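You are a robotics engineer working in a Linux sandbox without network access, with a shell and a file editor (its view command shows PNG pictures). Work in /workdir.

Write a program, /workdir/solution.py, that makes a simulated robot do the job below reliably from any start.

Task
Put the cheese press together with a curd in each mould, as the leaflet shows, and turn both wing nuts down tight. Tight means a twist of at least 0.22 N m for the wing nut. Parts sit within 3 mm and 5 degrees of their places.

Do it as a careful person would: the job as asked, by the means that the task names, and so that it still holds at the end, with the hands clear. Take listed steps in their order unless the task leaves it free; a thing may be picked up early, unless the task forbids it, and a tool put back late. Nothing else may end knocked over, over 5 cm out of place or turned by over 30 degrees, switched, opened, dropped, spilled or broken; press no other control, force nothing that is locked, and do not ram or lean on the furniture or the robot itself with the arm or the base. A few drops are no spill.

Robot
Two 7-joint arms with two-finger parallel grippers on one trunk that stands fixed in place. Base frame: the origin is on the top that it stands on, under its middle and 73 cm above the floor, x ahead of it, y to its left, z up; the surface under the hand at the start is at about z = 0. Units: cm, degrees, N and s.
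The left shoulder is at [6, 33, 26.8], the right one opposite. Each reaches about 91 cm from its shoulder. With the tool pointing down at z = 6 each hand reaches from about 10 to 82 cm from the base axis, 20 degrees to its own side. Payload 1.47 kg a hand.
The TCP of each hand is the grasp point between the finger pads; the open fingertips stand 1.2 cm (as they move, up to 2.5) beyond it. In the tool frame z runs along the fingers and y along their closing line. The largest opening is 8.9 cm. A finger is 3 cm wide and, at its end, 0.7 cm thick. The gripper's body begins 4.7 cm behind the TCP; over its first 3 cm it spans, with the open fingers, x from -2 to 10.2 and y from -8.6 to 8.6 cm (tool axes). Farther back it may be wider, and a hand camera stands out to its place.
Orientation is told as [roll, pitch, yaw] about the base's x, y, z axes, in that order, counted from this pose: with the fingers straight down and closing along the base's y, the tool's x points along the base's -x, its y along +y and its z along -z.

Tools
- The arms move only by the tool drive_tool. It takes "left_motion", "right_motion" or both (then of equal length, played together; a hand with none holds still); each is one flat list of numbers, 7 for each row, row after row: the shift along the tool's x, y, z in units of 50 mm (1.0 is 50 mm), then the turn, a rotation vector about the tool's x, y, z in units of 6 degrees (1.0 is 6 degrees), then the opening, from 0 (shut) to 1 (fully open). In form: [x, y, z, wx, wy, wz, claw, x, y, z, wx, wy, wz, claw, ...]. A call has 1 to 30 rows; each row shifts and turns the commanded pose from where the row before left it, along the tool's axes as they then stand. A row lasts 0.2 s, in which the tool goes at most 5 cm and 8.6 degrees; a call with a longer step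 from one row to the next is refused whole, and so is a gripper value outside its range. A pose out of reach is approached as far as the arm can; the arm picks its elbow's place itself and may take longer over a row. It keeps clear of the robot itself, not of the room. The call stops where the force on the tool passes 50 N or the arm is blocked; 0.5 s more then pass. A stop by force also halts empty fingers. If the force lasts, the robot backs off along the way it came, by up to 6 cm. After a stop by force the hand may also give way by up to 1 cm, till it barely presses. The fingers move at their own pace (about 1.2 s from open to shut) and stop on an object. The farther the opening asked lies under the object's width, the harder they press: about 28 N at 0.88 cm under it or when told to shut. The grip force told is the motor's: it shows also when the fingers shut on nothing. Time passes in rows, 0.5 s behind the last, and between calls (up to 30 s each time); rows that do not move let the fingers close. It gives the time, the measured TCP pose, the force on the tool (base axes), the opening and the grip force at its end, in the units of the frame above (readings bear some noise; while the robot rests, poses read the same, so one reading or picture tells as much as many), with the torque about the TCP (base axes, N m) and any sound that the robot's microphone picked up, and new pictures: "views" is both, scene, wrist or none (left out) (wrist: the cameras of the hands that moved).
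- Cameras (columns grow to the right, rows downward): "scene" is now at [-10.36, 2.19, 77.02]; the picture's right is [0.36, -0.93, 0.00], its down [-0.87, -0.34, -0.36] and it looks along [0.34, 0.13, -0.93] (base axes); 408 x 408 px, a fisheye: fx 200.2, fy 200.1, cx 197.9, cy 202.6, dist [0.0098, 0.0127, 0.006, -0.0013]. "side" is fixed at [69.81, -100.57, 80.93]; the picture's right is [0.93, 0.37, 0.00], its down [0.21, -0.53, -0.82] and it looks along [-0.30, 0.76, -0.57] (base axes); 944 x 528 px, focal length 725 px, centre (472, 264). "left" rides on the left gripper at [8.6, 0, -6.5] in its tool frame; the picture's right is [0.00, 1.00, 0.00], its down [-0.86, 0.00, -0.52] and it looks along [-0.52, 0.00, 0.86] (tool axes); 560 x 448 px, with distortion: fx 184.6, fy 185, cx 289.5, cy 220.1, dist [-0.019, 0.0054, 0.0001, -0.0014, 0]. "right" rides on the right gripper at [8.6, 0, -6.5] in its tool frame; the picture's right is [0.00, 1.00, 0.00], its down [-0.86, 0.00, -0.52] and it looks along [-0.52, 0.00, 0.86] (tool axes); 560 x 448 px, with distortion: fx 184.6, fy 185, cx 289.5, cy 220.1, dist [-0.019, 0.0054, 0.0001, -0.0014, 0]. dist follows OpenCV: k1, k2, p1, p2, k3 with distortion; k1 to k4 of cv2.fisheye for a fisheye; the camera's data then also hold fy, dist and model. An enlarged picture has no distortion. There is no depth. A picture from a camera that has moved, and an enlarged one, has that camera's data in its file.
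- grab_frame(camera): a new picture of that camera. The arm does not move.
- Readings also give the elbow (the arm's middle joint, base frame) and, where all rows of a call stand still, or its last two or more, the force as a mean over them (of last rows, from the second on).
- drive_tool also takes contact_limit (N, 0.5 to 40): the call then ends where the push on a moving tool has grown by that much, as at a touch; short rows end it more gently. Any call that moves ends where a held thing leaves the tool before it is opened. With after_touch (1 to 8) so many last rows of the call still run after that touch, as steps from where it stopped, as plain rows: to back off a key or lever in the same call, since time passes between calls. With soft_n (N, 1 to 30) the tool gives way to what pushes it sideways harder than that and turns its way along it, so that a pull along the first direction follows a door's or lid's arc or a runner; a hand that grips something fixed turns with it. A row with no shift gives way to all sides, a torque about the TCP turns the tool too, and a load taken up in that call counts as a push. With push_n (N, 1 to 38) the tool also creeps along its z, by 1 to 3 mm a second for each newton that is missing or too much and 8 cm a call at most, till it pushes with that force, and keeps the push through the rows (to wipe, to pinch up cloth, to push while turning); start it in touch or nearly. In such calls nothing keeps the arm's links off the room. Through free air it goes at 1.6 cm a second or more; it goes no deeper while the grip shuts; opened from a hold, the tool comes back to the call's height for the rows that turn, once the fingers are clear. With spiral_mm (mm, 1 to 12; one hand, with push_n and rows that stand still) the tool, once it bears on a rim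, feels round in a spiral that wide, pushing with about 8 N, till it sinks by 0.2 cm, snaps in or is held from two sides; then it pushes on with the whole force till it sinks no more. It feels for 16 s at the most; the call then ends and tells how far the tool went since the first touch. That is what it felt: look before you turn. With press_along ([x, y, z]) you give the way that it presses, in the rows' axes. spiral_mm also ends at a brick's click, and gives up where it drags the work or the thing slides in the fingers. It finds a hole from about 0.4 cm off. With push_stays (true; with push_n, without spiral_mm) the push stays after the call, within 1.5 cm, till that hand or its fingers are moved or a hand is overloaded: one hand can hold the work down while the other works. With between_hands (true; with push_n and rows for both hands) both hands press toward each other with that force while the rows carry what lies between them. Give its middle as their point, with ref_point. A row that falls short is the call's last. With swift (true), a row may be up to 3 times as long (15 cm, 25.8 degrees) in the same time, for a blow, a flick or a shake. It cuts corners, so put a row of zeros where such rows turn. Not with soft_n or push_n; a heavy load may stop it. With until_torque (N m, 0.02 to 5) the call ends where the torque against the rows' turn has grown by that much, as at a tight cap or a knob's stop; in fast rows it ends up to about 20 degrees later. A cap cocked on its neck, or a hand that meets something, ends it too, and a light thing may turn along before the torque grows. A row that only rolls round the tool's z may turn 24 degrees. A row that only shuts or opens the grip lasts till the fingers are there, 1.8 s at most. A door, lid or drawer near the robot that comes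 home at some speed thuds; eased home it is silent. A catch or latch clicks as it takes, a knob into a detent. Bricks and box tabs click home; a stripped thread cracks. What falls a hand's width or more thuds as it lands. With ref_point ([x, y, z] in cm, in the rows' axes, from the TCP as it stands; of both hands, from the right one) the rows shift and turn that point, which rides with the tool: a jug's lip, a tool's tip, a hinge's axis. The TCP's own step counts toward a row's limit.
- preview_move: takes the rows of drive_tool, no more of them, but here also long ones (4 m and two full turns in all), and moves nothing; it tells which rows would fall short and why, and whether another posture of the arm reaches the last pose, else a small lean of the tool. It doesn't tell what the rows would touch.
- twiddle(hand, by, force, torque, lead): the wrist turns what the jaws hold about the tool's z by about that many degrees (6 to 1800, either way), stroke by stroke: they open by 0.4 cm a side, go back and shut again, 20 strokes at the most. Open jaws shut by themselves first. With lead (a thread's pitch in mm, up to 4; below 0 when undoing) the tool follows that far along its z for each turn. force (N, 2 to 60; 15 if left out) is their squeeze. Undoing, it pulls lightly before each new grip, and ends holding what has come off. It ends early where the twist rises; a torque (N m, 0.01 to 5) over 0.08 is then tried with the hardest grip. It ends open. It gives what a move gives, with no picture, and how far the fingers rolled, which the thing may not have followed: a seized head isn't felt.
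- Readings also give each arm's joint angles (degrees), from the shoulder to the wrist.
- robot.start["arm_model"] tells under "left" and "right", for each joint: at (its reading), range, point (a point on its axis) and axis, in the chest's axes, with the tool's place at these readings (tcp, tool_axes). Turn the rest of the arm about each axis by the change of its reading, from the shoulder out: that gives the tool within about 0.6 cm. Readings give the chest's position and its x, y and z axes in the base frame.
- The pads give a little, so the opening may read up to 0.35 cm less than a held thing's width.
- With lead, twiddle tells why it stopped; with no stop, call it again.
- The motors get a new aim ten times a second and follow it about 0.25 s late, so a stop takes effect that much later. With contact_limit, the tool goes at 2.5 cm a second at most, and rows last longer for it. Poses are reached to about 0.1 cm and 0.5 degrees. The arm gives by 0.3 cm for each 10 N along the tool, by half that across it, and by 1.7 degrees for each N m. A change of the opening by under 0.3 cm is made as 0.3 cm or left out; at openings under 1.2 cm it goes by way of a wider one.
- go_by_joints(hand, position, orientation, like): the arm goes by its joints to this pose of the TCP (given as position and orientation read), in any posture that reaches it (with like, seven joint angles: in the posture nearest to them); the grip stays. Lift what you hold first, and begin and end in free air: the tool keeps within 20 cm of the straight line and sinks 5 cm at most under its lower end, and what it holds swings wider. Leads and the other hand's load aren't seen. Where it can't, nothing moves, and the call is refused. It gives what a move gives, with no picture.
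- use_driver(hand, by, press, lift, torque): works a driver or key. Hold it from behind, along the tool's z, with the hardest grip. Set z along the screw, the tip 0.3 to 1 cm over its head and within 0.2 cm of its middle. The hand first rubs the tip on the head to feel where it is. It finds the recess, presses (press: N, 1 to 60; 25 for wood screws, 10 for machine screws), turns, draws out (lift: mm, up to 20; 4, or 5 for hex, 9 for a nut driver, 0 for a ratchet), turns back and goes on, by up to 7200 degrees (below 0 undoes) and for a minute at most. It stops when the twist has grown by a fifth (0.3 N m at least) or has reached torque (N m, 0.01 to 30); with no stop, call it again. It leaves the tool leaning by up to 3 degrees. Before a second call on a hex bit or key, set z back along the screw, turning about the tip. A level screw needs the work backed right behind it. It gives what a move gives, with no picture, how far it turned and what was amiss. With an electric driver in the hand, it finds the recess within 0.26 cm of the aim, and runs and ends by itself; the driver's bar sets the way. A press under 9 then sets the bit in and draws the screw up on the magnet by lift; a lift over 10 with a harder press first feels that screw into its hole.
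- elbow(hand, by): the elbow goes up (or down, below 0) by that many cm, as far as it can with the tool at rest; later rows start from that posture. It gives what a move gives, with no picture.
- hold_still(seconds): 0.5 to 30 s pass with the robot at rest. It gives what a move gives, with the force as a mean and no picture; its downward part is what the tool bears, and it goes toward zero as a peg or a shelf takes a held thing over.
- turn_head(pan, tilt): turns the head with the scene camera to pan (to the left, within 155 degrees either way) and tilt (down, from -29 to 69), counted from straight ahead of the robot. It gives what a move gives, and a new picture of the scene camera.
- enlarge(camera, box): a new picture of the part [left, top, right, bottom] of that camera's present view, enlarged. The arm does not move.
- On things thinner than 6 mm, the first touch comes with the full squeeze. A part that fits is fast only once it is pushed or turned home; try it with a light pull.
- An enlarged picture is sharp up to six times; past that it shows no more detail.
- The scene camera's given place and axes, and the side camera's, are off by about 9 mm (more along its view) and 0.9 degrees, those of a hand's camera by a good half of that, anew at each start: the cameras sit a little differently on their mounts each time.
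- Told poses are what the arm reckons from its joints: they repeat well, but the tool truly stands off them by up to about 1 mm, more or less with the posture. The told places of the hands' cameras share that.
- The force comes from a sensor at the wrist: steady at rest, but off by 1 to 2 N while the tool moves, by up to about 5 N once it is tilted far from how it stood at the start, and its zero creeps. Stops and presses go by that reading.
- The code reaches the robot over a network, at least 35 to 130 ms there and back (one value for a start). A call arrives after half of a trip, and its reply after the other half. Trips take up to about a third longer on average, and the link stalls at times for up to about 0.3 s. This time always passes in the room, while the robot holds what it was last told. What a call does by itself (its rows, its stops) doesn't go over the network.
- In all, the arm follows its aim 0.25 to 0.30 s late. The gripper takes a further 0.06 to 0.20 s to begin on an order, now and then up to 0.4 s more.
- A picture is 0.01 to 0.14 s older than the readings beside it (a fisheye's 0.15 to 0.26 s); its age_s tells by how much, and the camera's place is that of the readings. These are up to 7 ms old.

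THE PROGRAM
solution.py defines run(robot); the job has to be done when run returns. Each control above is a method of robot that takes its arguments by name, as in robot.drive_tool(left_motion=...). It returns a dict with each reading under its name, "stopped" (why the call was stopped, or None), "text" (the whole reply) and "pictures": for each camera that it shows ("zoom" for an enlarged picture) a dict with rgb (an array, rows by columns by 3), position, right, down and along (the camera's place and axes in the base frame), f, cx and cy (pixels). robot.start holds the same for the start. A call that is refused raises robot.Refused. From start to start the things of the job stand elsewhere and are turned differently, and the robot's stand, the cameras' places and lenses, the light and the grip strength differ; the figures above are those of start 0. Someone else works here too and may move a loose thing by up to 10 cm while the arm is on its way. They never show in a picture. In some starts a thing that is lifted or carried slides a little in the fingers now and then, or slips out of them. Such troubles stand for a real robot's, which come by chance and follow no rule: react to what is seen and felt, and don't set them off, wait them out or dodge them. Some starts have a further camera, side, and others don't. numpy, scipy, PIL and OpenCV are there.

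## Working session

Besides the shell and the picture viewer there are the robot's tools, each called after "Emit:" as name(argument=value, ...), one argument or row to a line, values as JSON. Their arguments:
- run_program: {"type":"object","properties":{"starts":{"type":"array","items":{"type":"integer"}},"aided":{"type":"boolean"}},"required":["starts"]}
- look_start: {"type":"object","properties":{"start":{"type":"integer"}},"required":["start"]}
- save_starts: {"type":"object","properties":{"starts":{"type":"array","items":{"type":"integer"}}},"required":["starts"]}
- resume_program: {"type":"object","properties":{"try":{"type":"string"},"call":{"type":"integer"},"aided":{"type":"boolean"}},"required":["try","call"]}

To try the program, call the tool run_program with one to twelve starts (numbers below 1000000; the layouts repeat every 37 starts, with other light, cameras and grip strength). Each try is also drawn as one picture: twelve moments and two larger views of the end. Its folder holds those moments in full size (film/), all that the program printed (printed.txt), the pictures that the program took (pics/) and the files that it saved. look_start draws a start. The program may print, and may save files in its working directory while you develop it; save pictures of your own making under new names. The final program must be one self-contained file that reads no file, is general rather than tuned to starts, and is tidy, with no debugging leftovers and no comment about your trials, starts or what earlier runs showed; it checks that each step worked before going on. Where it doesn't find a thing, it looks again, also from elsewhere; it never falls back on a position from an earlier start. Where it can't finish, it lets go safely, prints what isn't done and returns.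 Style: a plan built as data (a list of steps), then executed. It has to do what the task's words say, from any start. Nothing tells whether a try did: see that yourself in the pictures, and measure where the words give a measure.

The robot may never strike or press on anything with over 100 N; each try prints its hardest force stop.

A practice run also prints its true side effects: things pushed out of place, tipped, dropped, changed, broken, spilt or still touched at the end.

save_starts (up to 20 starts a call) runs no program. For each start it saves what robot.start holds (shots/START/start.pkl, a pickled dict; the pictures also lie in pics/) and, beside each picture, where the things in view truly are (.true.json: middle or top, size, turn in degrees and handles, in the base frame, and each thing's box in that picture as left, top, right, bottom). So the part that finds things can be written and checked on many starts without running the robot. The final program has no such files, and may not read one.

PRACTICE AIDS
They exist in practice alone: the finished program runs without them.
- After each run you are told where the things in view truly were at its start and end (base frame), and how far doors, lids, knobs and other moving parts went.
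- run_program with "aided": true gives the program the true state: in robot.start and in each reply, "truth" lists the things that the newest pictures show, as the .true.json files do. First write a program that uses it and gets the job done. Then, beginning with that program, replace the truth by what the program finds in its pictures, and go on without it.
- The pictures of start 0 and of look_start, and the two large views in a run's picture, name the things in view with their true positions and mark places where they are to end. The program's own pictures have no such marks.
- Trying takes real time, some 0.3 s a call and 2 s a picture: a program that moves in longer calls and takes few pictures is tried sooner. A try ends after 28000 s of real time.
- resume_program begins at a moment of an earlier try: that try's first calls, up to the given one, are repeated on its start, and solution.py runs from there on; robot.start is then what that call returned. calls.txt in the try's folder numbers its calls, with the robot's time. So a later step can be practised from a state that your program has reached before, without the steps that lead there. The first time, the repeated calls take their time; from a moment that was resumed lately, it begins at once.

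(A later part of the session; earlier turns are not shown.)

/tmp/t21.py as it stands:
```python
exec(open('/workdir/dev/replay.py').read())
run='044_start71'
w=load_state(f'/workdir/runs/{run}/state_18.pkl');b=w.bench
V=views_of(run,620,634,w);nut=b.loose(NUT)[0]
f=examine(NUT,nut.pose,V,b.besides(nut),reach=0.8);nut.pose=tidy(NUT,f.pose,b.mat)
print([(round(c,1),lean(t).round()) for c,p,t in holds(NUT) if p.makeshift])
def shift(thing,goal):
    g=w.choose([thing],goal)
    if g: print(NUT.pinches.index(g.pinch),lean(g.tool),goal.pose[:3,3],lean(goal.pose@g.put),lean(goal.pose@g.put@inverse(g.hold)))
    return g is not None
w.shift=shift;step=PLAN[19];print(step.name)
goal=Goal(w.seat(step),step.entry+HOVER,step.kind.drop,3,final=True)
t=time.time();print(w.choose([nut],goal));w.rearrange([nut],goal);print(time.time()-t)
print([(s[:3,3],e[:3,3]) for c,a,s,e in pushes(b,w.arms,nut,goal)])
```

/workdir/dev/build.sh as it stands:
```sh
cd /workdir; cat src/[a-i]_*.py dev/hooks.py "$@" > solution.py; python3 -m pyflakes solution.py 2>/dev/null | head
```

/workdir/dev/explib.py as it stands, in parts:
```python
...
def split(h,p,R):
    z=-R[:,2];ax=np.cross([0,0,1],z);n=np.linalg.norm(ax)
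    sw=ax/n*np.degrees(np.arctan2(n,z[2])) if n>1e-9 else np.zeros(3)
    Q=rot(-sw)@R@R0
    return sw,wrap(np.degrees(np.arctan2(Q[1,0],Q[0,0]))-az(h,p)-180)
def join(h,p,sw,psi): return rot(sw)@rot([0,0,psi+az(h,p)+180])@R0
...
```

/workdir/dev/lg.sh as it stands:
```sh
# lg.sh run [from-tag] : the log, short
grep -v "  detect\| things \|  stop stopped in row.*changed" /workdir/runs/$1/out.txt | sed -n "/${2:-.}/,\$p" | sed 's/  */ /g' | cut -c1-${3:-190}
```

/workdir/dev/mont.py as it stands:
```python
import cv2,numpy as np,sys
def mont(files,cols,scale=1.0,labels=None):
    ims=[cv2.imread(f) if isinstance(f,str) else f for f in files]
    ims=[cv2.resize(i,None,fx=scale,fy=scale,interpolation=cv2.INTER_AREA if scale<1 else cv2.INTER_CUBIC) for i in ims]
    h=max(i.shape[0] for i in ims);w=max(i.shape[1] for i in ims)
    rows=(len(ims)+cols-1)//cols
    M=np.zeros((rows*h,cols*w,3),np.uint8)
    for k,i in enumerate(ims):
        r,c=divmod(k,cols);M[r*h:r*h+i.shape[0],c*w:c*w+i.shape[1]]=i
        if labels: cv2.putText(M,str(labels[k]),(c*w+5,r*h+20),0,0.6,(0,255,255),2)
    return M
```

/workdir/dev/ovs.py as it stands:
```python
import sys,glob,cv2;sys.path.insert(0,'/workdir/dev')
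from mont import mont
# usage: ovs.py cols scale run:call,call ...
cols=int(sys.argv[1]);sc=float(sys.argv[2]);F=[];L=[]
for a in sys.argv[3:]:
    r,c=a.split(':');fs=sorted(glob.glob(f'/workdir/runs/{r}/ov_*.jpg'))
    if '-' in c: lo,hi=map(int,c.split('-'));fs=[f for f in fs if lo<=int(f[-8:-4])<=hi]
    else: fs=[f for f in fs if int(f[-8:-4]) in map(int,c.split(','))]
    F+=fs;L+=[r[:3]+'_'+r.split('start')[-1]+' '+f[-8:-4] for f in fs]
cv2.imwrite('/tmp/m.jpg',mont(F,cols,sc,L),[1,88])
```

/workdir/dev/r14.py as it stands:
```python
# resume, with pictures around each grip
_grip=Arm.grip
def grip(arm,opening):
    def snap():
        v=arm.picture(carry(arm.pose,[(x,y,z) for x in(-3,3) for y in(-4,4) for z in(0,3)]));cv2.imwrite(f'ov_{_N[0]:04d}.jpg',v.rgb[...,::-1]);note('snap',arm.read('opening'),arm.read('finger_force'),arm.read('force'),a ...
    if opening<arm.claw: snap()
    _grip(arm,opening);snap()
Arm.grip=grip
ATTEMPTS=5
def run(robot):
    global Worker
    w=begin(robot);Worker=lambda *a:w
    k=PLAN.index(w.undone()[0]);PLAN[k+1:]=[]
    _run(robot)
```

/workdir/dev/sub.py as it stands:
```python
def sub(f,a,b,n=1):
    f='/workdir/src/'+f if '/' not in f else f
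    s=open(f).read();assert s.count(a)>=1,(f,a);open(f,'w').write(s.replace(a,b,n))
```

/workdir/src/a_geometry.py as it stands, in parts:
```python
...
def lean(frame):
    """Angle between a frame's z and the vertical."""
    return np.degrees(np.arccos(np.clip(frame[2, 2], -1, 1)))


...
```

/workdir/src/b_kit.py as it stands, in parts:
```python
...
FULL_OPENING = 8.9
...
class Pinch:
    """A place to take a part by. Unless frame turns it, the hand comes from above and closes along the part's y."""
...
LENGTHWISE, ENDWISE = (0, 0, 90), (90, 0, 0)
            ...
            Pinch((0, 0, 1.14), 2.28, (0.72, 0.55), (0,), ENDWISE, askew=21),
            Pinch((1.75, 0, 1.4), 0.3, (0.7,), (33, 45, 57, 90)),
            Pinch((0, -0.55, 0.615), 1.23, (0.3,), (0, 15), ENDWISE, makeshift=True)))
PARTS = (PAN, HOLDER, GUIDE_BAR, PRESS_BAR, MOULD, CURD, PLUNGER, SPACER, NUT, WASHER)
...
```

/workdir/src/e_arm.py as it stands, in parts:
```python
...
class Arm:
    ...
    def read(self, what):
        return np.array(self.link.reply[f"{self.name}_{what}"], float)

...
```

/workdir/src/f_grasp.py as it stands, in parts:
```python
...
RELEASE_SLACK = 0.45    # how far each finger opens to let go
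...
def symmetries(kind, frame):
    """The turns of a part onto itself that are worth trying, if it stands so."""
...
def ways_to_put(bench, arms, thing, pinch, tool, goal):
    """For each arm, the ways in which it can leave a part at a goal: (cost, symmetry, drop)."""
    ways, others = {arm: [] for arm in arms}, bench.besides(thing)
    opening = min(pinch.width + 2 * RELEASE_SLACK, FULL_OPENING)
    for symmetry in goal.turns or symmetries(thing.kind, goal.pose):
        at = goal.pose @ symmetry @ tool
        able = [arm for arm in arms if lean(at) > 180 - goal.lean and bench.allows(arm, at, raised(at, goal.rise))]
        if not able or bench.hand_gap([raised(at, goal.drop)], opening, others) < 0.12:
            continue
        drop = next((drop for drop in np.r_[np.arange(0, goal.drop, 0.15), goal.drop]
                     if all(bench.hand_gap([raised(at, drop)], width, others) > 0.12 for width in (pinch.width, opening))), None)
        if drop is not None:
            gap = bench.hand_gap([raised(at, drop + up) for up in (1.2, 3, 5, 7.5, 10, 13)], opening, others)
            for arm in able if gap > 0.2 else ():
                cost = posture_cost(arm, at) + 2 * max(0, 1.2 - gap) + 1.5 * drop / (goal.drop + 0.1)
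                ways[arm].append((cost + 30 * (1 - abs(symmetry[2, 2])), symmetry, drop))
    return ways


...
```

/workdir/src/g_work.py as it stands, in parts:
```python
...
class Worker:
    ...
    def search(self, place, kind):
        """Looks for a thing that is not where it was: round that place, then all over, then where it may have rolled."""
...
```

View /tmp/m.jpg

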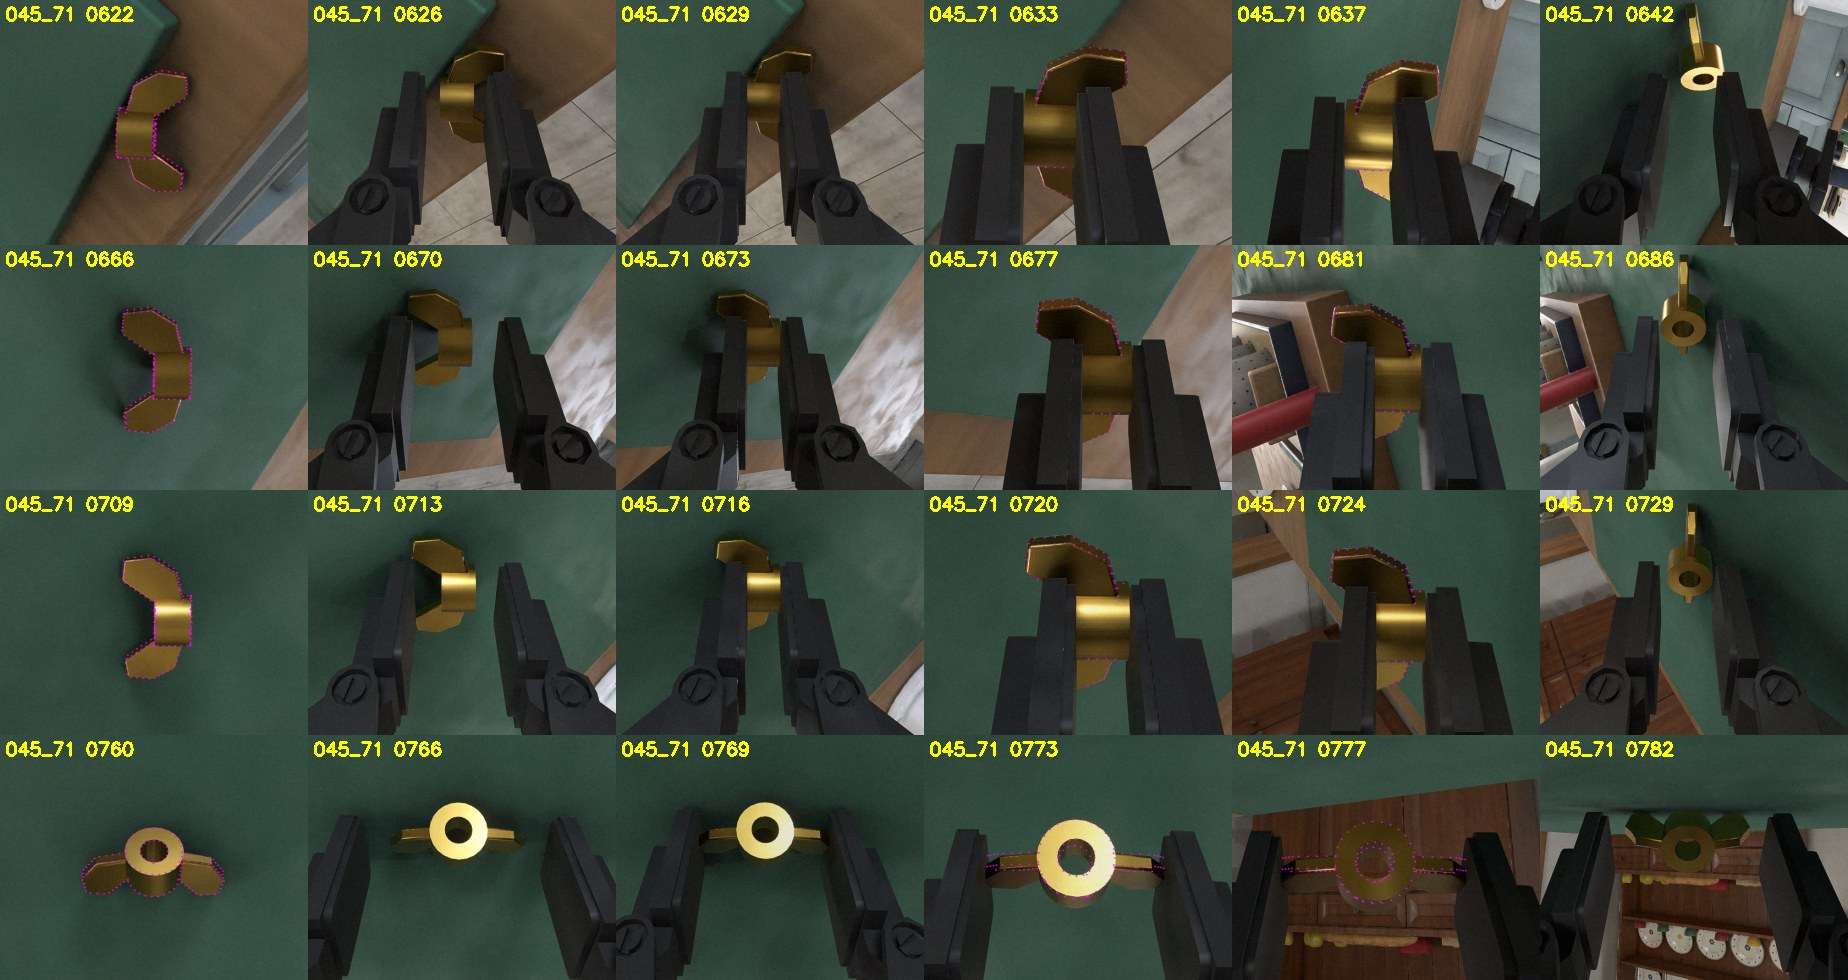

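```bash
cd /workdir; for d in runs/03[4-9]_* runs/04[0-4]_*; do python3 - $d <<'E'
import sys,re
L=open(sys.argv[1]+'/out.txt',errors='ignore').read().split('\n');out=[]
for l in L:
    l=re.sub(' +',' ',l).replace('[ ','[')
    m=re.search(r'#(\d+) grasp (\w+) wing nut ([\d.]+) \[(.*?)\] \[(.*?)\] \[(.*?)\] ([\d.]+) ([\d.]+)',l)
    if m:
        a,b=[list(map(float,m[k].split())) for k in(4,5)];out.append(f"#{m[1]} {m[2][0]} c{float(m[3]):.0f} take{(a[3]**2+a[4]**2)**.5:.0f} put{(b[3]**2+b[4]**2)**.5:.0f} z{b[2]:.0f} o{m[7]}")
    elif ' things ' in l and out: out.append('->'+str(re.findall(r"'wing nut', \[.*?\], (\d+)",l)))
    elif 'nudge' in l: out.append('nudge')
    elif 'TROUBLE' in l and out: out.append('T:'+l.split('TROUBLE')[1][:30])
if len([o for o in out if o[0]=='#'])>2: print(sys.argv[1][5:],' | '.join(out[:22]))
E
done
```

```text
034_start12 #446 r c14 take0 put60 z3 o6.40 | #466 r c2 take0 put0 z21 o6.40 | #488 r c4 take0 put0 z4 o4.08 | T: the right hand did not get th | ->['120'] | #514 r c11 take0 put30 z3 o6.40 | #534 r c14 take0 put60 z3 o6.40 | T: the wing nut is no longer whe | ->['121'] | #552 r c13 take1 put30 z4 o6.40 | #572 r c14 take0 put60 z3 o6.40 | T: the wing nut is no longer whe | ->['121'] | #590 r c11 take1 put30 z3 o6.40 | #610 r c14 take0 put60 z3 o6.40 | T: the wing nut is no longer whe | ->['122'] | #627 r c12 take2 put30 z4 o6.40 | #647 r c14 take0 put60 z3 o6.40 | T: the wing nut is no longer whe | ->['122'] | #664 r c12 take2 put30 z4 o6.40
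034_start13 #520 r c4 take0 put0 z4 o4.08 | #538 r c14 take0 put60 z3 o6.40 | #558 r c0 take0 put0 z21 o6.40 | ->['121'] | nudge | ->['122'] | #612 r c14 take2 put30 z4 o6.40 | #632 r c14 take0 put60 z3 o6.40 | T: the wing nut is no longer whe | ->['121'] | #650 r c11 take1 put30 z3 o6.40 | #670 r c14 take0 put60 z3 o6.40 | T: the wing nut is no longer whe | ->['122'] | #688 r c12 take2 put30 z4 o6.40 | #708 r c14 take0 put60 z3 o6.40 | T: the wing nut is no longer whe | ->['121'] | #726 r c11 take1 put30 z3 o6.40 | #746 r c14 take0 put60 z3 o6.40 | T: the wing nut is no longer whe | ->['121']
034_start14 #473 l c19 take1 put60 z3 o6.40 | #497 r c0 take0 put0 z21 o6.40 | #519 r c13 take1 put60 z3 o6.40 | #539 r c2 take0 put0 z21 o6.40
034_start16 #584 r c13 take1 put60 z3 o6.40 | #604 r c1 take0 put0 z21 o6.40 | T: the right hand did not get th | ->['76', '177'] | ->['179', '75'] | nudge | ->['179', '89'] | #666 r c6 take1 put0 z4 o4.08 | #684 r c14 take0 put60 z3 o6.40 | #704 r c1 take0 put0 z21 o6.40 | ->['179'] | nudge | ->['89'] | #760 r c14 take1 put60 z3 o6.40 | T: the right hand did not get th | ->['123'] | #785 r c12 take3 put30 z4 o6.40 | T: the right hand did not get th | ->['90'] | #816 r c14 take0 put60 z3 o6.40 | #836 r c0 take0 put0 z21 o6.40
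034_start27 #442 r c14 take1 put60 z3 o6.40 | #462 r c0 take0 put0 z21 o6.40 | #484 r c14 take0 put60 z3 o6.40 | #504 r c0 take0 put0 z21 o6.40
034_start4 #1035 r c14 take1 put60 z3 o6.40 | #1055 r c0 take0 put0 z21 o6.40 | ->['88'] | nudge | ->['90'] | #1109 r c16 take0 put60 z3 o6.40 | T: the right hand did not get th | ->['0'] | #1141 r c2 take0 put0 z21 o6.40
034_start5 #746 r c15 take1 put60 z3 o6.40 | #766 r c2 take0 put0 z21 o6.40 | #788 r c13 take1 put60 z3 o6.40 | #808 r c0 take0 put0 z21 o6.40
034_start9 #469 r c1 take0 put0 z21 o6.40 | ->['91'] | nudge | ->['90'] | #523 r c16 take0 put60 z3 o6.40 | #543 r c0 take0 put0 z21 o6.40
037_start12 #534 r c14 take0 put60 z4 o6.40 | T: the wing nut is no longer whe | ->['120'] | #552 r c13 take0 put30 z4 o6.40 | #572 r c14 take0 put60 z4 o6.40 | T: the right hand did not get th | ->['0'] | #603 r c0 take0 put0 z21 o6.40
038_start13 #585 r c4 take1 put0 z4 o4.08 | #606 r c14 take0 put60 z4 o6.40 | T: the right hand did not get th | ->['125', '0'] | #644 r c0 take0 put0 z21 o6.40 | ->['122'] | nudge | ->['121'] | #711 r c15 take1 put30 z4 o6.40 | #734 r c14 take0 put60 z4 o6.40 | T: the right hand did not get th | ->['0'] | #772 r c1 take0 put0 z21 o6.40
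038_start17 #620 r c14 take1 put60 z4 o6.40 | T: the right hand did not get th | ->['121', '0'] | #658 r c2 take0 put0 z21 o6.40 | #685 r c15 take1 put30 z4 o6.40 | #708 r c14 take0 put60 z4 o6.40 | #731 r c0 take0 put0 z21 o6.40
038_start18 #612 r c14 take0 put60 z4 o6.40 | T: the right hand did not get th | ->['91', '0'] | #650 r c1 take0 put0 z21 o6.40 | #677 r c14 take1 put60 z4 o6.40 | T: the right hand did not get th | ->['0'] | #715 r c0 take0 put0 z21 o6.40
038_start19 #681 r c14 take2 put60 z4 o6.40 | T: the right hand did not get th | ->['93', '5'] | #719 r c2 take5 put0 z21 o6.40 | ->['87'] | nudge | ->['93'] | #788 r c16 take3 put60 z4 o6.40 | T: the right hand did not get th | ->['0'] | #826 r c0 take0 put0 z21 o6.40 | T: a wing nut is not to be seen  | ->[]
038_start21 nudge | ->['0', '90'] | #583 r c2 take0 put0 z21 o6.40 | #610 r c14 take1 put60 z4 o6.40 | T: the fingers missed the wing n | ->['91'] | #640 r c14 take2 put60 z4 o6.40 | T: the fingers missed the wing n | ->['90'] | T: no plunger is to be seen  | ->['90'] | ->['89'] | ->['89'] | ->['89'] | ->['89'] | ->['89'] | ->['89'] | ->['89'] | T: no plunger is to be seen  | ->['89'] | ->['90'] | ->['90']
038_start22 #540 r c1 take0 put0 z21 o6.40 | ->['92'] | ->['92'] | nudge | ->['90'] | #624 r c16 take0 put60 z3 o6.40 | #647 r c0 take0 put0 z21 o6.40 | T: the wing nut has shifted  | #657 r c0 take0 put0 z21 o6.40
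038_start23 #562 l c19 take1 put60 z3 o6.40 | #589 r c0 take0 put0 z21 o6.40 | ->['122'] | nudge | ->['122'] | #656 r c16 take2 put30 z4 o6.40 | #679 r c14 take0 put60 z4 o6.40 | T: the right hand did not get th | ->['0'] | #717 r c1 take0 put0 z21 o6.40
038_start26 #540 r c14 take0 put60 z3 o6.40 | #563 r c1 take0 put0 z21 o6.40 | #590 r c14 take0 put60 z4 o6.40 | T: the right hand did not get th | ->['0'] | #629 r c0 take0 put0 z21 o6.40
042_start15 #730 r c15 take0 put60 z3 o6.40 | #755 l c1 take0 put0 z21 o6.40 | #784 r c14 take1 put60 z4 o6.40 | #807 r c0 take0 put0 z21 o6.40 | T: the wing nut is no longer whe | ->['0'] | #833 r c0 take0 put0 z21 o6.40
042_start19 #792 r c14 take2 put60 z4 o6.40 | T: the right hand did not get th | ->['92', '89'] | #826 r c14 take1 put60 z4 o6.40 | #849 r c2 take0 put0 z21 o6.40 | T: the wing nut is no longer whe | ->['92', '0'] | #875 r c1 take0 put0 z21 o6.40 | ->['85'] | nudge | ->['91'] | #942 r c15 take1 put60 z3 o6.40 | #965 r c0 take0 put0 z21 o6.40 | T: wing nut 2 is not to be seen  | ->[] | ->[] | ->[] | ->[] | ->[] | ->[] | ->[] | ->[]
042_start21 #597 r c0 take0 put0 z21 o6.40 | #624 r c5 take2 put0 z4 o4.08 | #645 r c14 take0 put60 z4 o6.40 | #671 l c2 take0 put0 z21 o6.40 | T: the wing nut is no longer whe | ->['0'] | #703 l c2 take0 put0 z21 o6.40
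042_start24 #671 r c14 take1 put60 z4 o6.40 | #696 l c2 take0 put0 z21 o6.40 | T: the wing nut is no longer whe | ->['90', '0'] | #727 l c2 take0 put0 z21 o6.40 | #756 r c4 take0 put0 z4 o4.08 | #777 r c14 take0 put60 z3 o6.40 | #800 r c0 take0 put0 z21 o6.40
042_start28 #553 r c18 take1 put60 z3 o6.40 | #576 r c2 take0 put0 z21 o6.40 | ->[] | ->['85'] | nudge | ->['81'] | #722 r c12 take48 put33 z4 o2.10 | T: the wing nut is no longer whe | ->[] | ->['89'] | #822 r c16 take1 put60 z4 o6.40 | #846 r c0 take0 put0 z21 o6.40 | T: the wing nut is no longer whe | ->['31'] | #872 r c10 take12 put33 z4 o2.10 | #893 r c0 take0 put0 z21 o6.40
042_start29 #586 r c14 take2 put60 z3 o6.40 | #609 r c2 take0 put0 z21 o6.40 | #638 r c4 take1 put0 z4 o4.08 | T: the wing nut is no longer whe | ->['89'] | #660 r c16 take56 put57 z3 o1.30 | #681 r c0 take0 put0 z21 o6.40 | T: the wing nut is no longer whe | ->['0'] | #707 r c0 take0 put0 z21 o6.40
042_start32 #592 l c10 take0 put0 z4 o4.08 | #617 r c14 take0 put60 z4 o6.40 | #640 r c1 take0 put0 z21 o6.40 | T: the wing nut is no longer whe | ->['90', '0'] | #666 r c2 take0 put0 z21 o6.40 | #693 r c5 take0 put0 z4 o4.08 | #714 r c14 take0 put60 z4 o6.40 | #738 r c0 take0 put0 z21 o6.40 | T: the wing nut is no longer whe | ->['0'] | #764 r c0 take0 put0 z21 o6.40
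042_start33 #557 r c0 take0 put0 z21 o6.40 | ->['87'] | nudge | ->['90'] | #624 r c16 take0 put60 z4 o6.40 | #647 r c2 take0 put0 z21 o6.40 | T: the wing nut is no longer whe | ->['0'] | #673 r c2 take0 put0 z21 o6.40
042_start35 #593 r c14 take1 put60 z4 o6.40 | #616 r c1 take0 put0 z21 o6.40 | T: the wing nut is no longer whe | ->['90', '0'] | #642 r c1 take0 put0 z21 o6.40 | #669 r c5 take0 put0 z4 o4.08 | #691 r c14 take0 put60 z4 o6.40 | #715 r c0 take0 put0 z21 o6.40 | T: the wing nut is no longer whe | ->['0'] | #741 r c0 take0 put0 z21 o6.40
042_start36 #668 r c2 take0 put0 z21 o6.40 | #695 r c14 take5 put60 z4 o6.40 | #718 r c0 take0 put0 z21 o6.40 | T: the wing nut is no longer whe | ->['10'] | #744 r c1 take10 put0 z21 o6.40
042_start6 #620 r c14 take1 put60 z4 o6.40 | #643 r c0 take0 put0 z21 o6.40 | T: the wing nut is no longer whe | ->['90', '0'] | #669 r c0 take0 put0 z21 o6.40 | ->['90'] | nudge | ->['89'] | #738 r c16 take1 put60 z3 o6.40 | #761 r c2 take0 put0 z21 o6.40
044_start37 #595 r c14 take1 put60 z4 o6.40 | ->['88', '12'] | #634 r c1 take12 put0 z21 o6.40 | #661 r c4 take2 put0 z4 o4.08 | ->['91'] | #698 r c14 take1 put60 z4 o6.40 | ->['8'] | #737 r c2 take8 put0 z21 o6.40
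044_start38 #560 r c14 take0 put60 z4 o6.40 | ->['90', '0'] | #599 r c2 take0 put0 z21 o6.40 | #626 r c14 take0 put60 z4 o6.40 | ->['0'] | #665 r c0 take0 put0 z21 o6.40
044_start39 #580 l c19 take0 put60 z4 o6.40 | ->['88', '0'] | #624 r c2 take0 put0 z21 o6.40 | #651 r c14 take2 put60 z4 o6.40 | ->['0'] | #690 r c0 take0 put0 z21 o6.40
044_start40 #598 r c2 take0 put0 z21 o6.40 | #628 r c14 take1 put60 z4 o6.40 | ->['0'] | #667 r c0 take0 put0 z21 o6.40
044_start44 #561 r c14 take1 put60 z4 o6.40 | ->['89', '11'] | #600 r c1 take11 put0 z21 o6.40 | #627 r c5 take1 put0 z4 o4.08 | ->['92'] | #664 r c14 take2 put60 z3 o6.40 | ->['0'] | #703 r c0 take0 put0 z21 o6.40
044_start45 #572 r c14 take1 put60 z4 o6.40 | ->['91', '0'] | #611 r c2 take0 put0 z21 o6.40 | #638 r c14 take1 put60 z4 o6.40 | ->['0'] | #677 r c0 take0 put0 z21 o6.40
044_start47 #824 r c14 take0 put60 z4 o6.40 | ->['90', '0'] | #863 r c0 take0 put0 z21 o6.40 | #890 r c4 take0 put0 z4 o4.08 | ->['90'] | #927 r c14 take0 put60 z4 o6.40 | ->['0'] | #966 r c1 take0 put0 z21 o6.40
044_start56 #556 r c14 take1 put60 z4 o6.40 | ->['92', '0'] | #595 r c1 take0 put0 z21 o6.40 | ->['88'] | nudge | ->['91'] | #662 r c15 take1 put60 z3 o6.40 | ->['0'] | #701 r c0 take0 put0 z21 o6.40
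044_start57 #610 l c18 take1 put60 z4 o6.40 | ->['90', '0'] | #654 r c0 take0 put0 z21 o6.40 | #681 r c4 take0 put0 z4 o4.08 | ->['89'] | #718 r c14 take1 put60 z4 o6.40 | ->['0'] | #760 l c2 take0 put0 z21 o6.40
044_start67 #585 r c14 take2 put60 z4 o6.40 | ->['91', '0'] | #624 r c1 take0 put0 z21 o6.40 | #651 r c14 take1 put60 z4 o6.40 | ->['0'] | #690 r c0 take0 put0 z21 o6.40
044_start68 #562 r c14 take0 put60 z4 o6.40 | ->['90', '0'] | #601 r c0 take0 put0 z21 o6.40 | #628 r c5 take0 put0 z4 o4.08 | ->['90'] | #665 r c14 take0 put60 z4 o6.40 | ->['0'] | #704 r c0 take0 put0 z21 o6.40
044_start71 #560 r c2 take0 put0 z21 o6.40 | T: the fingers missed the wing n | ->['131', '0'] | #591 r c1 take0 put0 z21 o6.40 | ->['122'] | nudge | ->[] | ->[] | ->[] | ->[] | ->[] | ->[] | ->[] | ->[] | T: no wing nut is to be seen  | ->[] | ->[] | ->[] | ->[] | ->['120'] | #991 r c28 take30 put60 z3 o6.40 | T: the wing nut is no longer whe
```

```bash
cd /workdir; python3 - <<'E'
exec(open('dev/sub.py').read())
sub('b_kit.py','''            Pinch((1.75, 0, 1.4), 0.3, (0.7,), (33, 45, 57, 90)),
            Pinch((0, -0.55, 0.615), 1.23, (0.3,), (0, 15), ENDWISE, makeshift=True)))''','''            Pinch((0, -0.55, 0.615), 1.23, (0.3,), (0,), ENDWISE, makeshift=True),
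            Pinch((1.75, 0, 1.4), 0.3, (0.7,), (33, 45, 57, 90))))''')
sub('f_grasp.py','''    opening = min(pinch.width + 2 * RELEASE_SLACK, FULL_OPENING)
    for symmetry in goal.turns or symmetries(thing.kind, goal.pose):
        at = goal.pose @ symmetry @ tool
        able = [arm for arm in arms if lean(at) > 180 - goal.lean and''','''    opening = min(pinch.width + 2 * RELEASE_SLACK, FULL_OPENING)
    limit = 20 if pinch.makeshift else goal.lean
    for symmetry in goal.turns or symmetries(thing.kind, goal.pose):
        at = goal.pose @ symmetry @ tool
        able = [arm for arm in arms if lean(at) > 180 - limit and''')
E
bash dev/build.sh dev/r14.py; python3 /tmp/t21.py
```

```text
[(6.0, np.float64(90.0)), (6.0, np.float64(90.0))]
wing nut 2
None
grasp right wing nut 9.62 [ 43.68 -11.11   3.38  28.15  15.15  40.37] [ 39.41   2.03   4.6    0.     0.   -45.54] [ 0.   -0.61  2.74] 3.03 0.00
3 148.02856013137762 [ 45.81 -31.16   1.86] 89.99999999999999 180.0
2.0666344165802
[(array([ 45.03, -40.53,   3.63]), array([ 49.78, -40.53,   3.63])), (array([ 45.03, -40.53,   3.63]), array([ 49.78, -40.53,   3.63]))]
```

Emit:
resume_program(
  try="044_start71",
  call=617,
)

```text
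start 71: the program ran to its end; ended at 1028 s after 124 calls; force stops 0; side effects: none; picture: runs/046_start71/film.png
truly, at the start (base frame, cm): blue whey pan middle [26.0, 34.5, 2.0], turned -90.0 degrees; mould holder middle [38.8, 34.5, 2.7], turned -90.0 degrees; cheese mould middle [15.6, -9.0, 3.3], turned -17.0 degrees; curd round middle [34.2, -17.0, 3.1], turned 7.0 degrees; wooden plunger middle [42.7, -17.9, 4.6], turned 74.0 degrees; cheese mould middle [24.5, -26.5, 4.3], turned -90.0 degrees; curd round middle [33.2, -26.5, 3.1], turned -90.0 degrees; wooden plunger middle [41.5, -26.5, 4.6], turned -90.0 degrees; cheese mould middle [20.5, -37.5, 4.3], turned 109.0 degrees; curd round middle [33.2, -35.0, 3.1], turned -90.0 degrees; wooden plunger middle [40.3, -34.4, 4.6], turned 38.0 degrees; pale guide bar middle [23.5, 4.0, 1.7], turned -90.0 degrees; dark press bar middle [47.5, 4.0, 1.9], turned -90.0 degrees; red spacer middle [48.0, 31.0, 5.0], turned -90.0 degrees; thick washer middle [48.0, 43.0, 2.1], turned -90.0 degrees; red spacer middle [48.0, 25.5, 5.0], turned -90.0 degrees
truly, at the end (base frame, cm): blue whey pan middle [35.6, 4.0, 4.1], turned -90.0 degrees; mould holder middle [35.5, 4.0, 5.2], turned -90.0 degrees; cheese mould middle [35.6, -2.6, 6.7], turned -15.0 degrees; wooden plunger middle [35.5, -2.7, 11.7], turned 76.0 degrees; cheese mould middle [35.6, 4.0, 6.7], turned -97.0 degrees; wooden plunger middle [35.5, 4.0, 11.7], turned -89.0 degrees; cheese mould middle [35.6, 10.6, 6.7], turned 61.0 degrees; wooden plunger middle [35.5, 10.7, 11.7], turned 43.0 degrees; pale guide bar middle [35.6, 4.0, 12.3], turned -90.0 degrees; dark press bar middle [35.5, 3.9, 16.2], turned -90.0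 degrees; red spacer middle [35.5, 18.1, 7.6], turned -83.0 degrees; thick washer middle [35.4, -10.2, 17.3], turned -87.0 degrees; red spacer middle [35.5, -10.2, 7.6], turned -100.0 degrees; thick washer middle [35.5, 18.2, 17.3], turned -92.0 degrees; wing nut middle [35.5, 18.2, 19.5], turned -90.0 degrees; wing nut middle [35.5, -10.2, 19.4], turned 90.0 degrees
The press is put together and both wing nuts are tight.
```

```bash
cd /workdir; bash dev/lg.sh 046_start71 . 170 | grep -v "seat \|recheck" | head -50; grep -a " things " runs/046_start71/out.txt | cut -c1-120; python3 dev/ovs.py 6 0.55 046_start71:620-760
```

```text
 0.0 #0 resume 0.03 18
 871.9 #618 grasp right wing nut 10.68 [ 43.91 -11.3 3.27 35.8 19.08 39.38] [ 39.41 2.03 4.6 0. 0. -45.54] [ 0. -0.61 2.74] 2.23 0.00
 880.4 #622 refit wing nut [-0.1 -0.07 0.09 -6.98 1.28 1.15] 0.92 0.99 76
 886.9 #626 snap 2.16 0.0 [ 0.1 -0.5 2.7] [ 48.88 -41.49 3.41]
 889.5 #629 snap 1.19 28.2 [ 0.2 -0.5 3.7] [ 48.89 -41.45 3.44]
 889.5 #629 gripped False 1.19 28.2 [ 0.2 -0.5 3.7] [-0.09 0.02 0. ]
 893.1 #633 hold [-0.1 0.01 -0.01 -0.06 -0.08 -0.06] 0.96 0.99 35 1.19 27.8
 897.5 #637 hold [-0.01 -0. 0.01 -0.04 -0.17 -0.01] 0.95 0.99 35 1.19 27.7
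 901.6 #639 lower True 0.04 [-1. 0.1 2. ] [-0.04 -0.06 -0.02]
 903.7 #642 snap 2.16 0.1 [-0.2 0.1 0.6] [ 45.54 -31.72 4.64]
 926.2 #660 ===== r660
 926.2 #661 grasp right wing nut 14.04 [ 38.34 0.87 3.49 -0.62 0.6 -135.08] [ 36.18 8.21 3.96 -30.21 -51.84 -38.44] [-2. 0. 1.6] 6.40 0.00
 932.4 #665 refit wing nut [-0.01 0.01 0.08 0.1 0.23 1.15] 0.94 0.91 97
 939.7 #668 surface True -0.09 [0. 0.3 1. ]
 941.6 #671 snap 6.4 0.1 [ 0.3 -0.1 0.6] [ 44.28 -32.51 3.38]
 944.8 #674 snap 4.48 27.6 [0.4 0.3 0.6] [ 44.3 -32.51 3.44]
 944.8 #674 gripped False 4.48 27.6 [0.4 0.3 0.6] [-0.03 0.06 -0.02]
 948.4 #678 hold [ 0.12 -0.04 -0.02 -0.31 -0.55 0.11] 0.94 0.99 97 4.48 27.4
 954.1 #682 hold [ 0.05 -0.01 -0.04 -0.26 0.04 0.01] 0.94 0.98 96 4.48 27.4
 958.3 #684 lower True 0.22 [0.1 0.7 1.1] [ 0.03 0.1 -0.07]
 960.6 #687 snap 5.48 0.0 [0.4 0.3 0.9] [ 41.8 -27.9 3.97]
 982.7 #705 ===== r705
 982.7 #706 grasp right wing nut 0.02 [ 36.32 7.87 3.82 0. -0. -15.73] [ 37.3 37.52 21.17 0. -0. -37.47] [0. 0. 2.82] 6.40 0.00
 989.4 #710 refit base [ 0.02 -0.05 0. 0. -0. -0.01] 0.95 0.76 11
 993.4 #714 refit wing nut [ 0.04 -0.05 0.01 0. -0. 0.07] 0.93 0.96 103
 999.8 #718 snap 6.4 0.0 [0.4 0.2 0.2] [ 42.1 -27.99 3.91]
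1002.4 #721 snap 4.56 23.3 [0.2 0. 0.5] [ 42.09 -27.98 3.9 ]
1002.4 #721 gripped False 4.56 23.3 [0.2 0. 0.5] [ 0. 0.01 -0.02]
1006.0 #725 hold [-0.03 -0.02 -0.01 0.04 -1.46 0.01] 0.96 0.98 95 4.56 23.8
1010.4 #729 hold [ 0.01 -0.01 -0.01 -0.02 0.14 -0.15] 0.94 0.99 96 4.56 23.8
1010.4 #729 refit base [-0.01 0. -0. -0. -0. 0. ] 0.92 0.76 6
1015.9 #731 lower True 0.00 [0.1 0.6 1. ] [-0.08 0.03 -0.02]
1018.0 #734 snap 5.43 0.2 [0.1 0.5 0.7] [ 35.54 -10.34 21.14]
1021.9 #738 judge wing nut [-0.04 -0.05 0. 0. 0. -0.35] 0.95 0.99 101
1021.9 #738 judge wing nut [-0.04 -0.06 0.02 0.11 0.2 -0.28] 0.94 0.99 101
1021.9 #738 ===== 19
 926.2 #660 things [('wing nut', [44.9, -31.8, 1.9], 89)]
 982.7 #705 things [('wing nut', [42.0, -28.0, 2.1], 0)]
```

View /tmp/m.jpg

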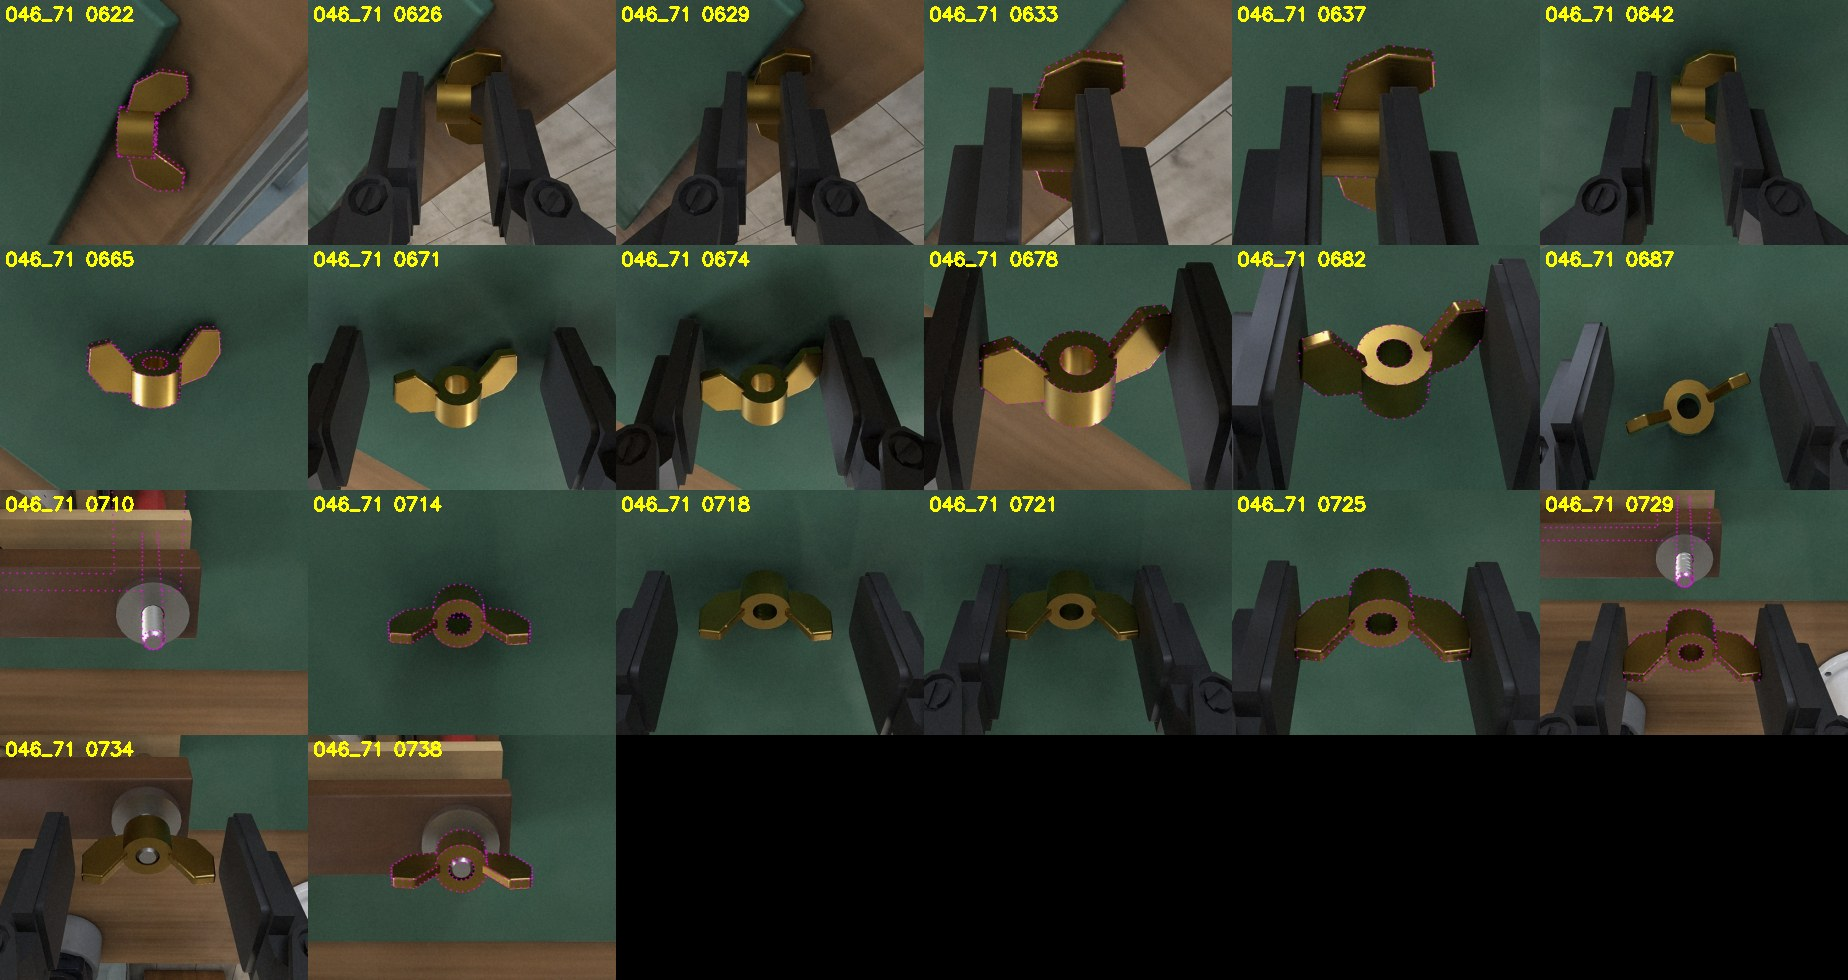

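```bash
cd /workdir; cat > dev/final.sh <<'E'
cd /workdir; cat src/[a-i]_*.py | grep -v '# dev$' > ${1:-solution.py}
E
bash dev/final.sh /tmp/final.py; python3 -m pyflakes /tmp/final.py; python3 -m pycodestyle --version; wc /tmp/final.py; grep -n "note(\|SHOW\|DEBUG\|dump(\|_N\[\|traceback\|# dev" /tmp/final.py; awk 'length>120{print FILENAME":"FNR": "length": "$0}' src/*.py | grep -v '# dev$'
```

```text
  2085  12627 105524 /tmp/final.py
src/b_kit.py:59: 127:     rings = [circle(radius, z, count=32) * [1, flattened, 1] for radius, z in ((2, 0.02), (2.35, 0.4), (2.35, 3.8), (2, 4.18))]
src/b_kit.py:129: 122:                (Pinch((0, 0, 5.5), 1.6, (1.0, 0.4), ANY_PITCH), Pinch((0, 0, 4.2), 1.6, (0.7, 0.3), (75, 90, 105))), True)
src/b_kit.py:141: 123:            (WING_TIPS, Pinch((0, 0, 1.4), 4.6, (0.72, 0.55, 0.4), (90, 120), LENGTHWISE, aside=0.6, askew=21, scoops=True),
src/b_kit.py:147: 121: # To keep clear of: the arms' columns, the head's mast, the idle hand, and the leaflet on its stand (in the mat's frame).
src/b_kit.py:152: 122: LEAFLET = Kind("leaflet", Shape([Convex([(x, y, z) for x in (-20, 24) for y, z in ((-17.3, 0), (-40, 0), (-32.7, 27))])]))
src/c_fit.py:132: 123:     fit = max((fit_edges(FINGER_ENDS, view.tool @ pose(shift), [view], play=(1, 1, 1, 0.5, 0.5, 0.5)) for shift in shifts),
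src/c_fit.py:139: 127:     """How a hand's camera truly sits on its mount, from where it sees the fingers and the features that its pictures share."""
src/d_find.py:53: 122:         slope = sum(cv2.Sobel(view.tone, cv2.CV_32F, *way, scale=1 / TONE_SCALE) ** 2 for way in ((1, 0), (0, 1))).sum(-1)
src/d_find.py:141: 125:         weights = np.maximum(volume - ndimage.uniform_filter(volume, (25, 25, 1)), 0) ** 3 * ndimage.maximum_filter(edges, 5)
src/d_find.py:155: 125:             new_places = settle(places[parents] + random.normal(0, step, (len(parents), 3)) * [0.7, 0.7, 0.4], new_axes, 0.5)
src/d_find.py:161: 128:                     np.linalg.norm(places[k] - places[j]) > 2 or abs(axes[k, :, 2] @ axes[j, :, 2] - 1) > 0.15 for j in chosen):
src/e_arm.py:176: 126:             return len(frames) < 2 or "fall short" not in self.link.robot.preview_move(**self.rows(frames, self.claw))["text"]
src/f_grasp.py:141: 126:             for (order, depth), about, aside in itertools.product(enumerate(pinch.depths), (0, 180)[:2 - kind.round], asides):
src/f_grasp.py:168: 125:     return 0.03 * np.hypot(tilt_x, tilt_y) + 0.6 * (twist / 150) ** 4 + (max(0, distance - 40) / 16) ** 2 + (folded / 6) ** 2
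src/f_grasp.py:206: 129:                      if all(bench.hand_gap([raised(at, drop)], width, others) > 0.12 for width in (pinch.width, opening))), None)
src/f_grasp.py:252: 126:     """(thing, goal) pairs that lay a thing on a free spot so that it can be stood up, or else a nut so that it rolls flat."""
src/f_grasp.py:272: 133:                     and bench.gap(body + shift, 0, bench.besides(other)) > 0.8 and can_move(bench, arms, thing, goal, other, frame)):
src/f_grasp.py:302: 121:             if (arm.may_reach(frames[0]) and arm.may_reach(frames[-1]) and bench.hand_gap(frames + down, 0, others) > 0.1
src/g_work.py:145: 124:             views += self.look_round(arm, end, (-140, -70, 0, 70, 140)) + self.look_round(arm, middle, (140, 50, -50, -140))
src/g_work.py:174: 123:             arm.correction = inverse(CAMERA) @ pose(Z * np.clip(seen[2, 3] - MAT_TOP, -0.6, 0.6)) @ CAMERA @ arm.correction
src/g_work.py:177: 121:         base.pose = fit_edges(BASE.shape, pose((*base.pose[:2, 3], MAT_TOP), turn(Z * heading(base.pose[:3, 0]))), views,
src/g_work.py:192: 125:             if thing.kind is not BASE and (np.abs(thing.middle - middle)[:2] < half).all() and in_sight(views, thing.middle):
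src/g_work.py:201: 123:                 fit = examine(step.kind, self.seat(step), views, bench.besides(), play=(0.4, 0.4, 0.1, 1, 1, 3), reach=0.8)
src/g_work.py:246: 121:         """Looks for a thing that is not where it was: round that place, then all over, then where it may have rolled."""
src/g_work.py:289: 130:                     or any(one is arm and alike(first, take, 1, 10) and alike(last, put, 1, 10) for one, first, last in refused)):
src/g_work.py:308: 139:         if not alike(tool, planned, 0.7, 30) or self.bench.hand_gap([raised(tool, 0.12)], grasp.opening, self.bench.besides(thing)) < -0.1:
src/g_work.py:367: 122:         fit = best_fit(kind, guesses + slid(kind, guesses[0]), [view], self.bench.besides(grasp.thing), axes=tool[:3, :3],
src/g_work.py:375: 127:         grasp.hold = pinch @ pose(slip[:3, 3], turn(turn_vector(slip[:3, :3]) * [not sag, 1, 1])) @ inverse(pinch) @ grasp.hold
src/g_work.py:433: 121:         """Measures a part's place with the hand still empty, for the part will hide it; in doubt, the whole base too."""
src/g_work.py:444: 122:             if self.measure_place(step, self.close_look(arm, (step.kind.shape, raised(mouth, -2)), margin=3), 0.3) > 0.75:
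src/g_work.py:489: 128:         """Slides a part that has play in its seat into line with the rods, for the stems have to meet the guide bar's holes."""
src/g_work.py:536: 128:         moves = itertools.chain(stands, waypoints(self.bench, self.arms, spots), clearings(self.bench, self.arms, things, goal))
src/g_work.py:543: 125:             unchanged = np.linalg.norm(thing.middle - before.middle) < 0.6 and abs(lean(thing.pose) - lean(before.pose)) < 15
src/g_work.py:615: 124:         """The tool pose at a nut's hub: with the wrist at some twist, or else so that the wings bear on the pads' edges."""
python3.13: No module named pyflakes
python3.13: No module named pycodestyle
```

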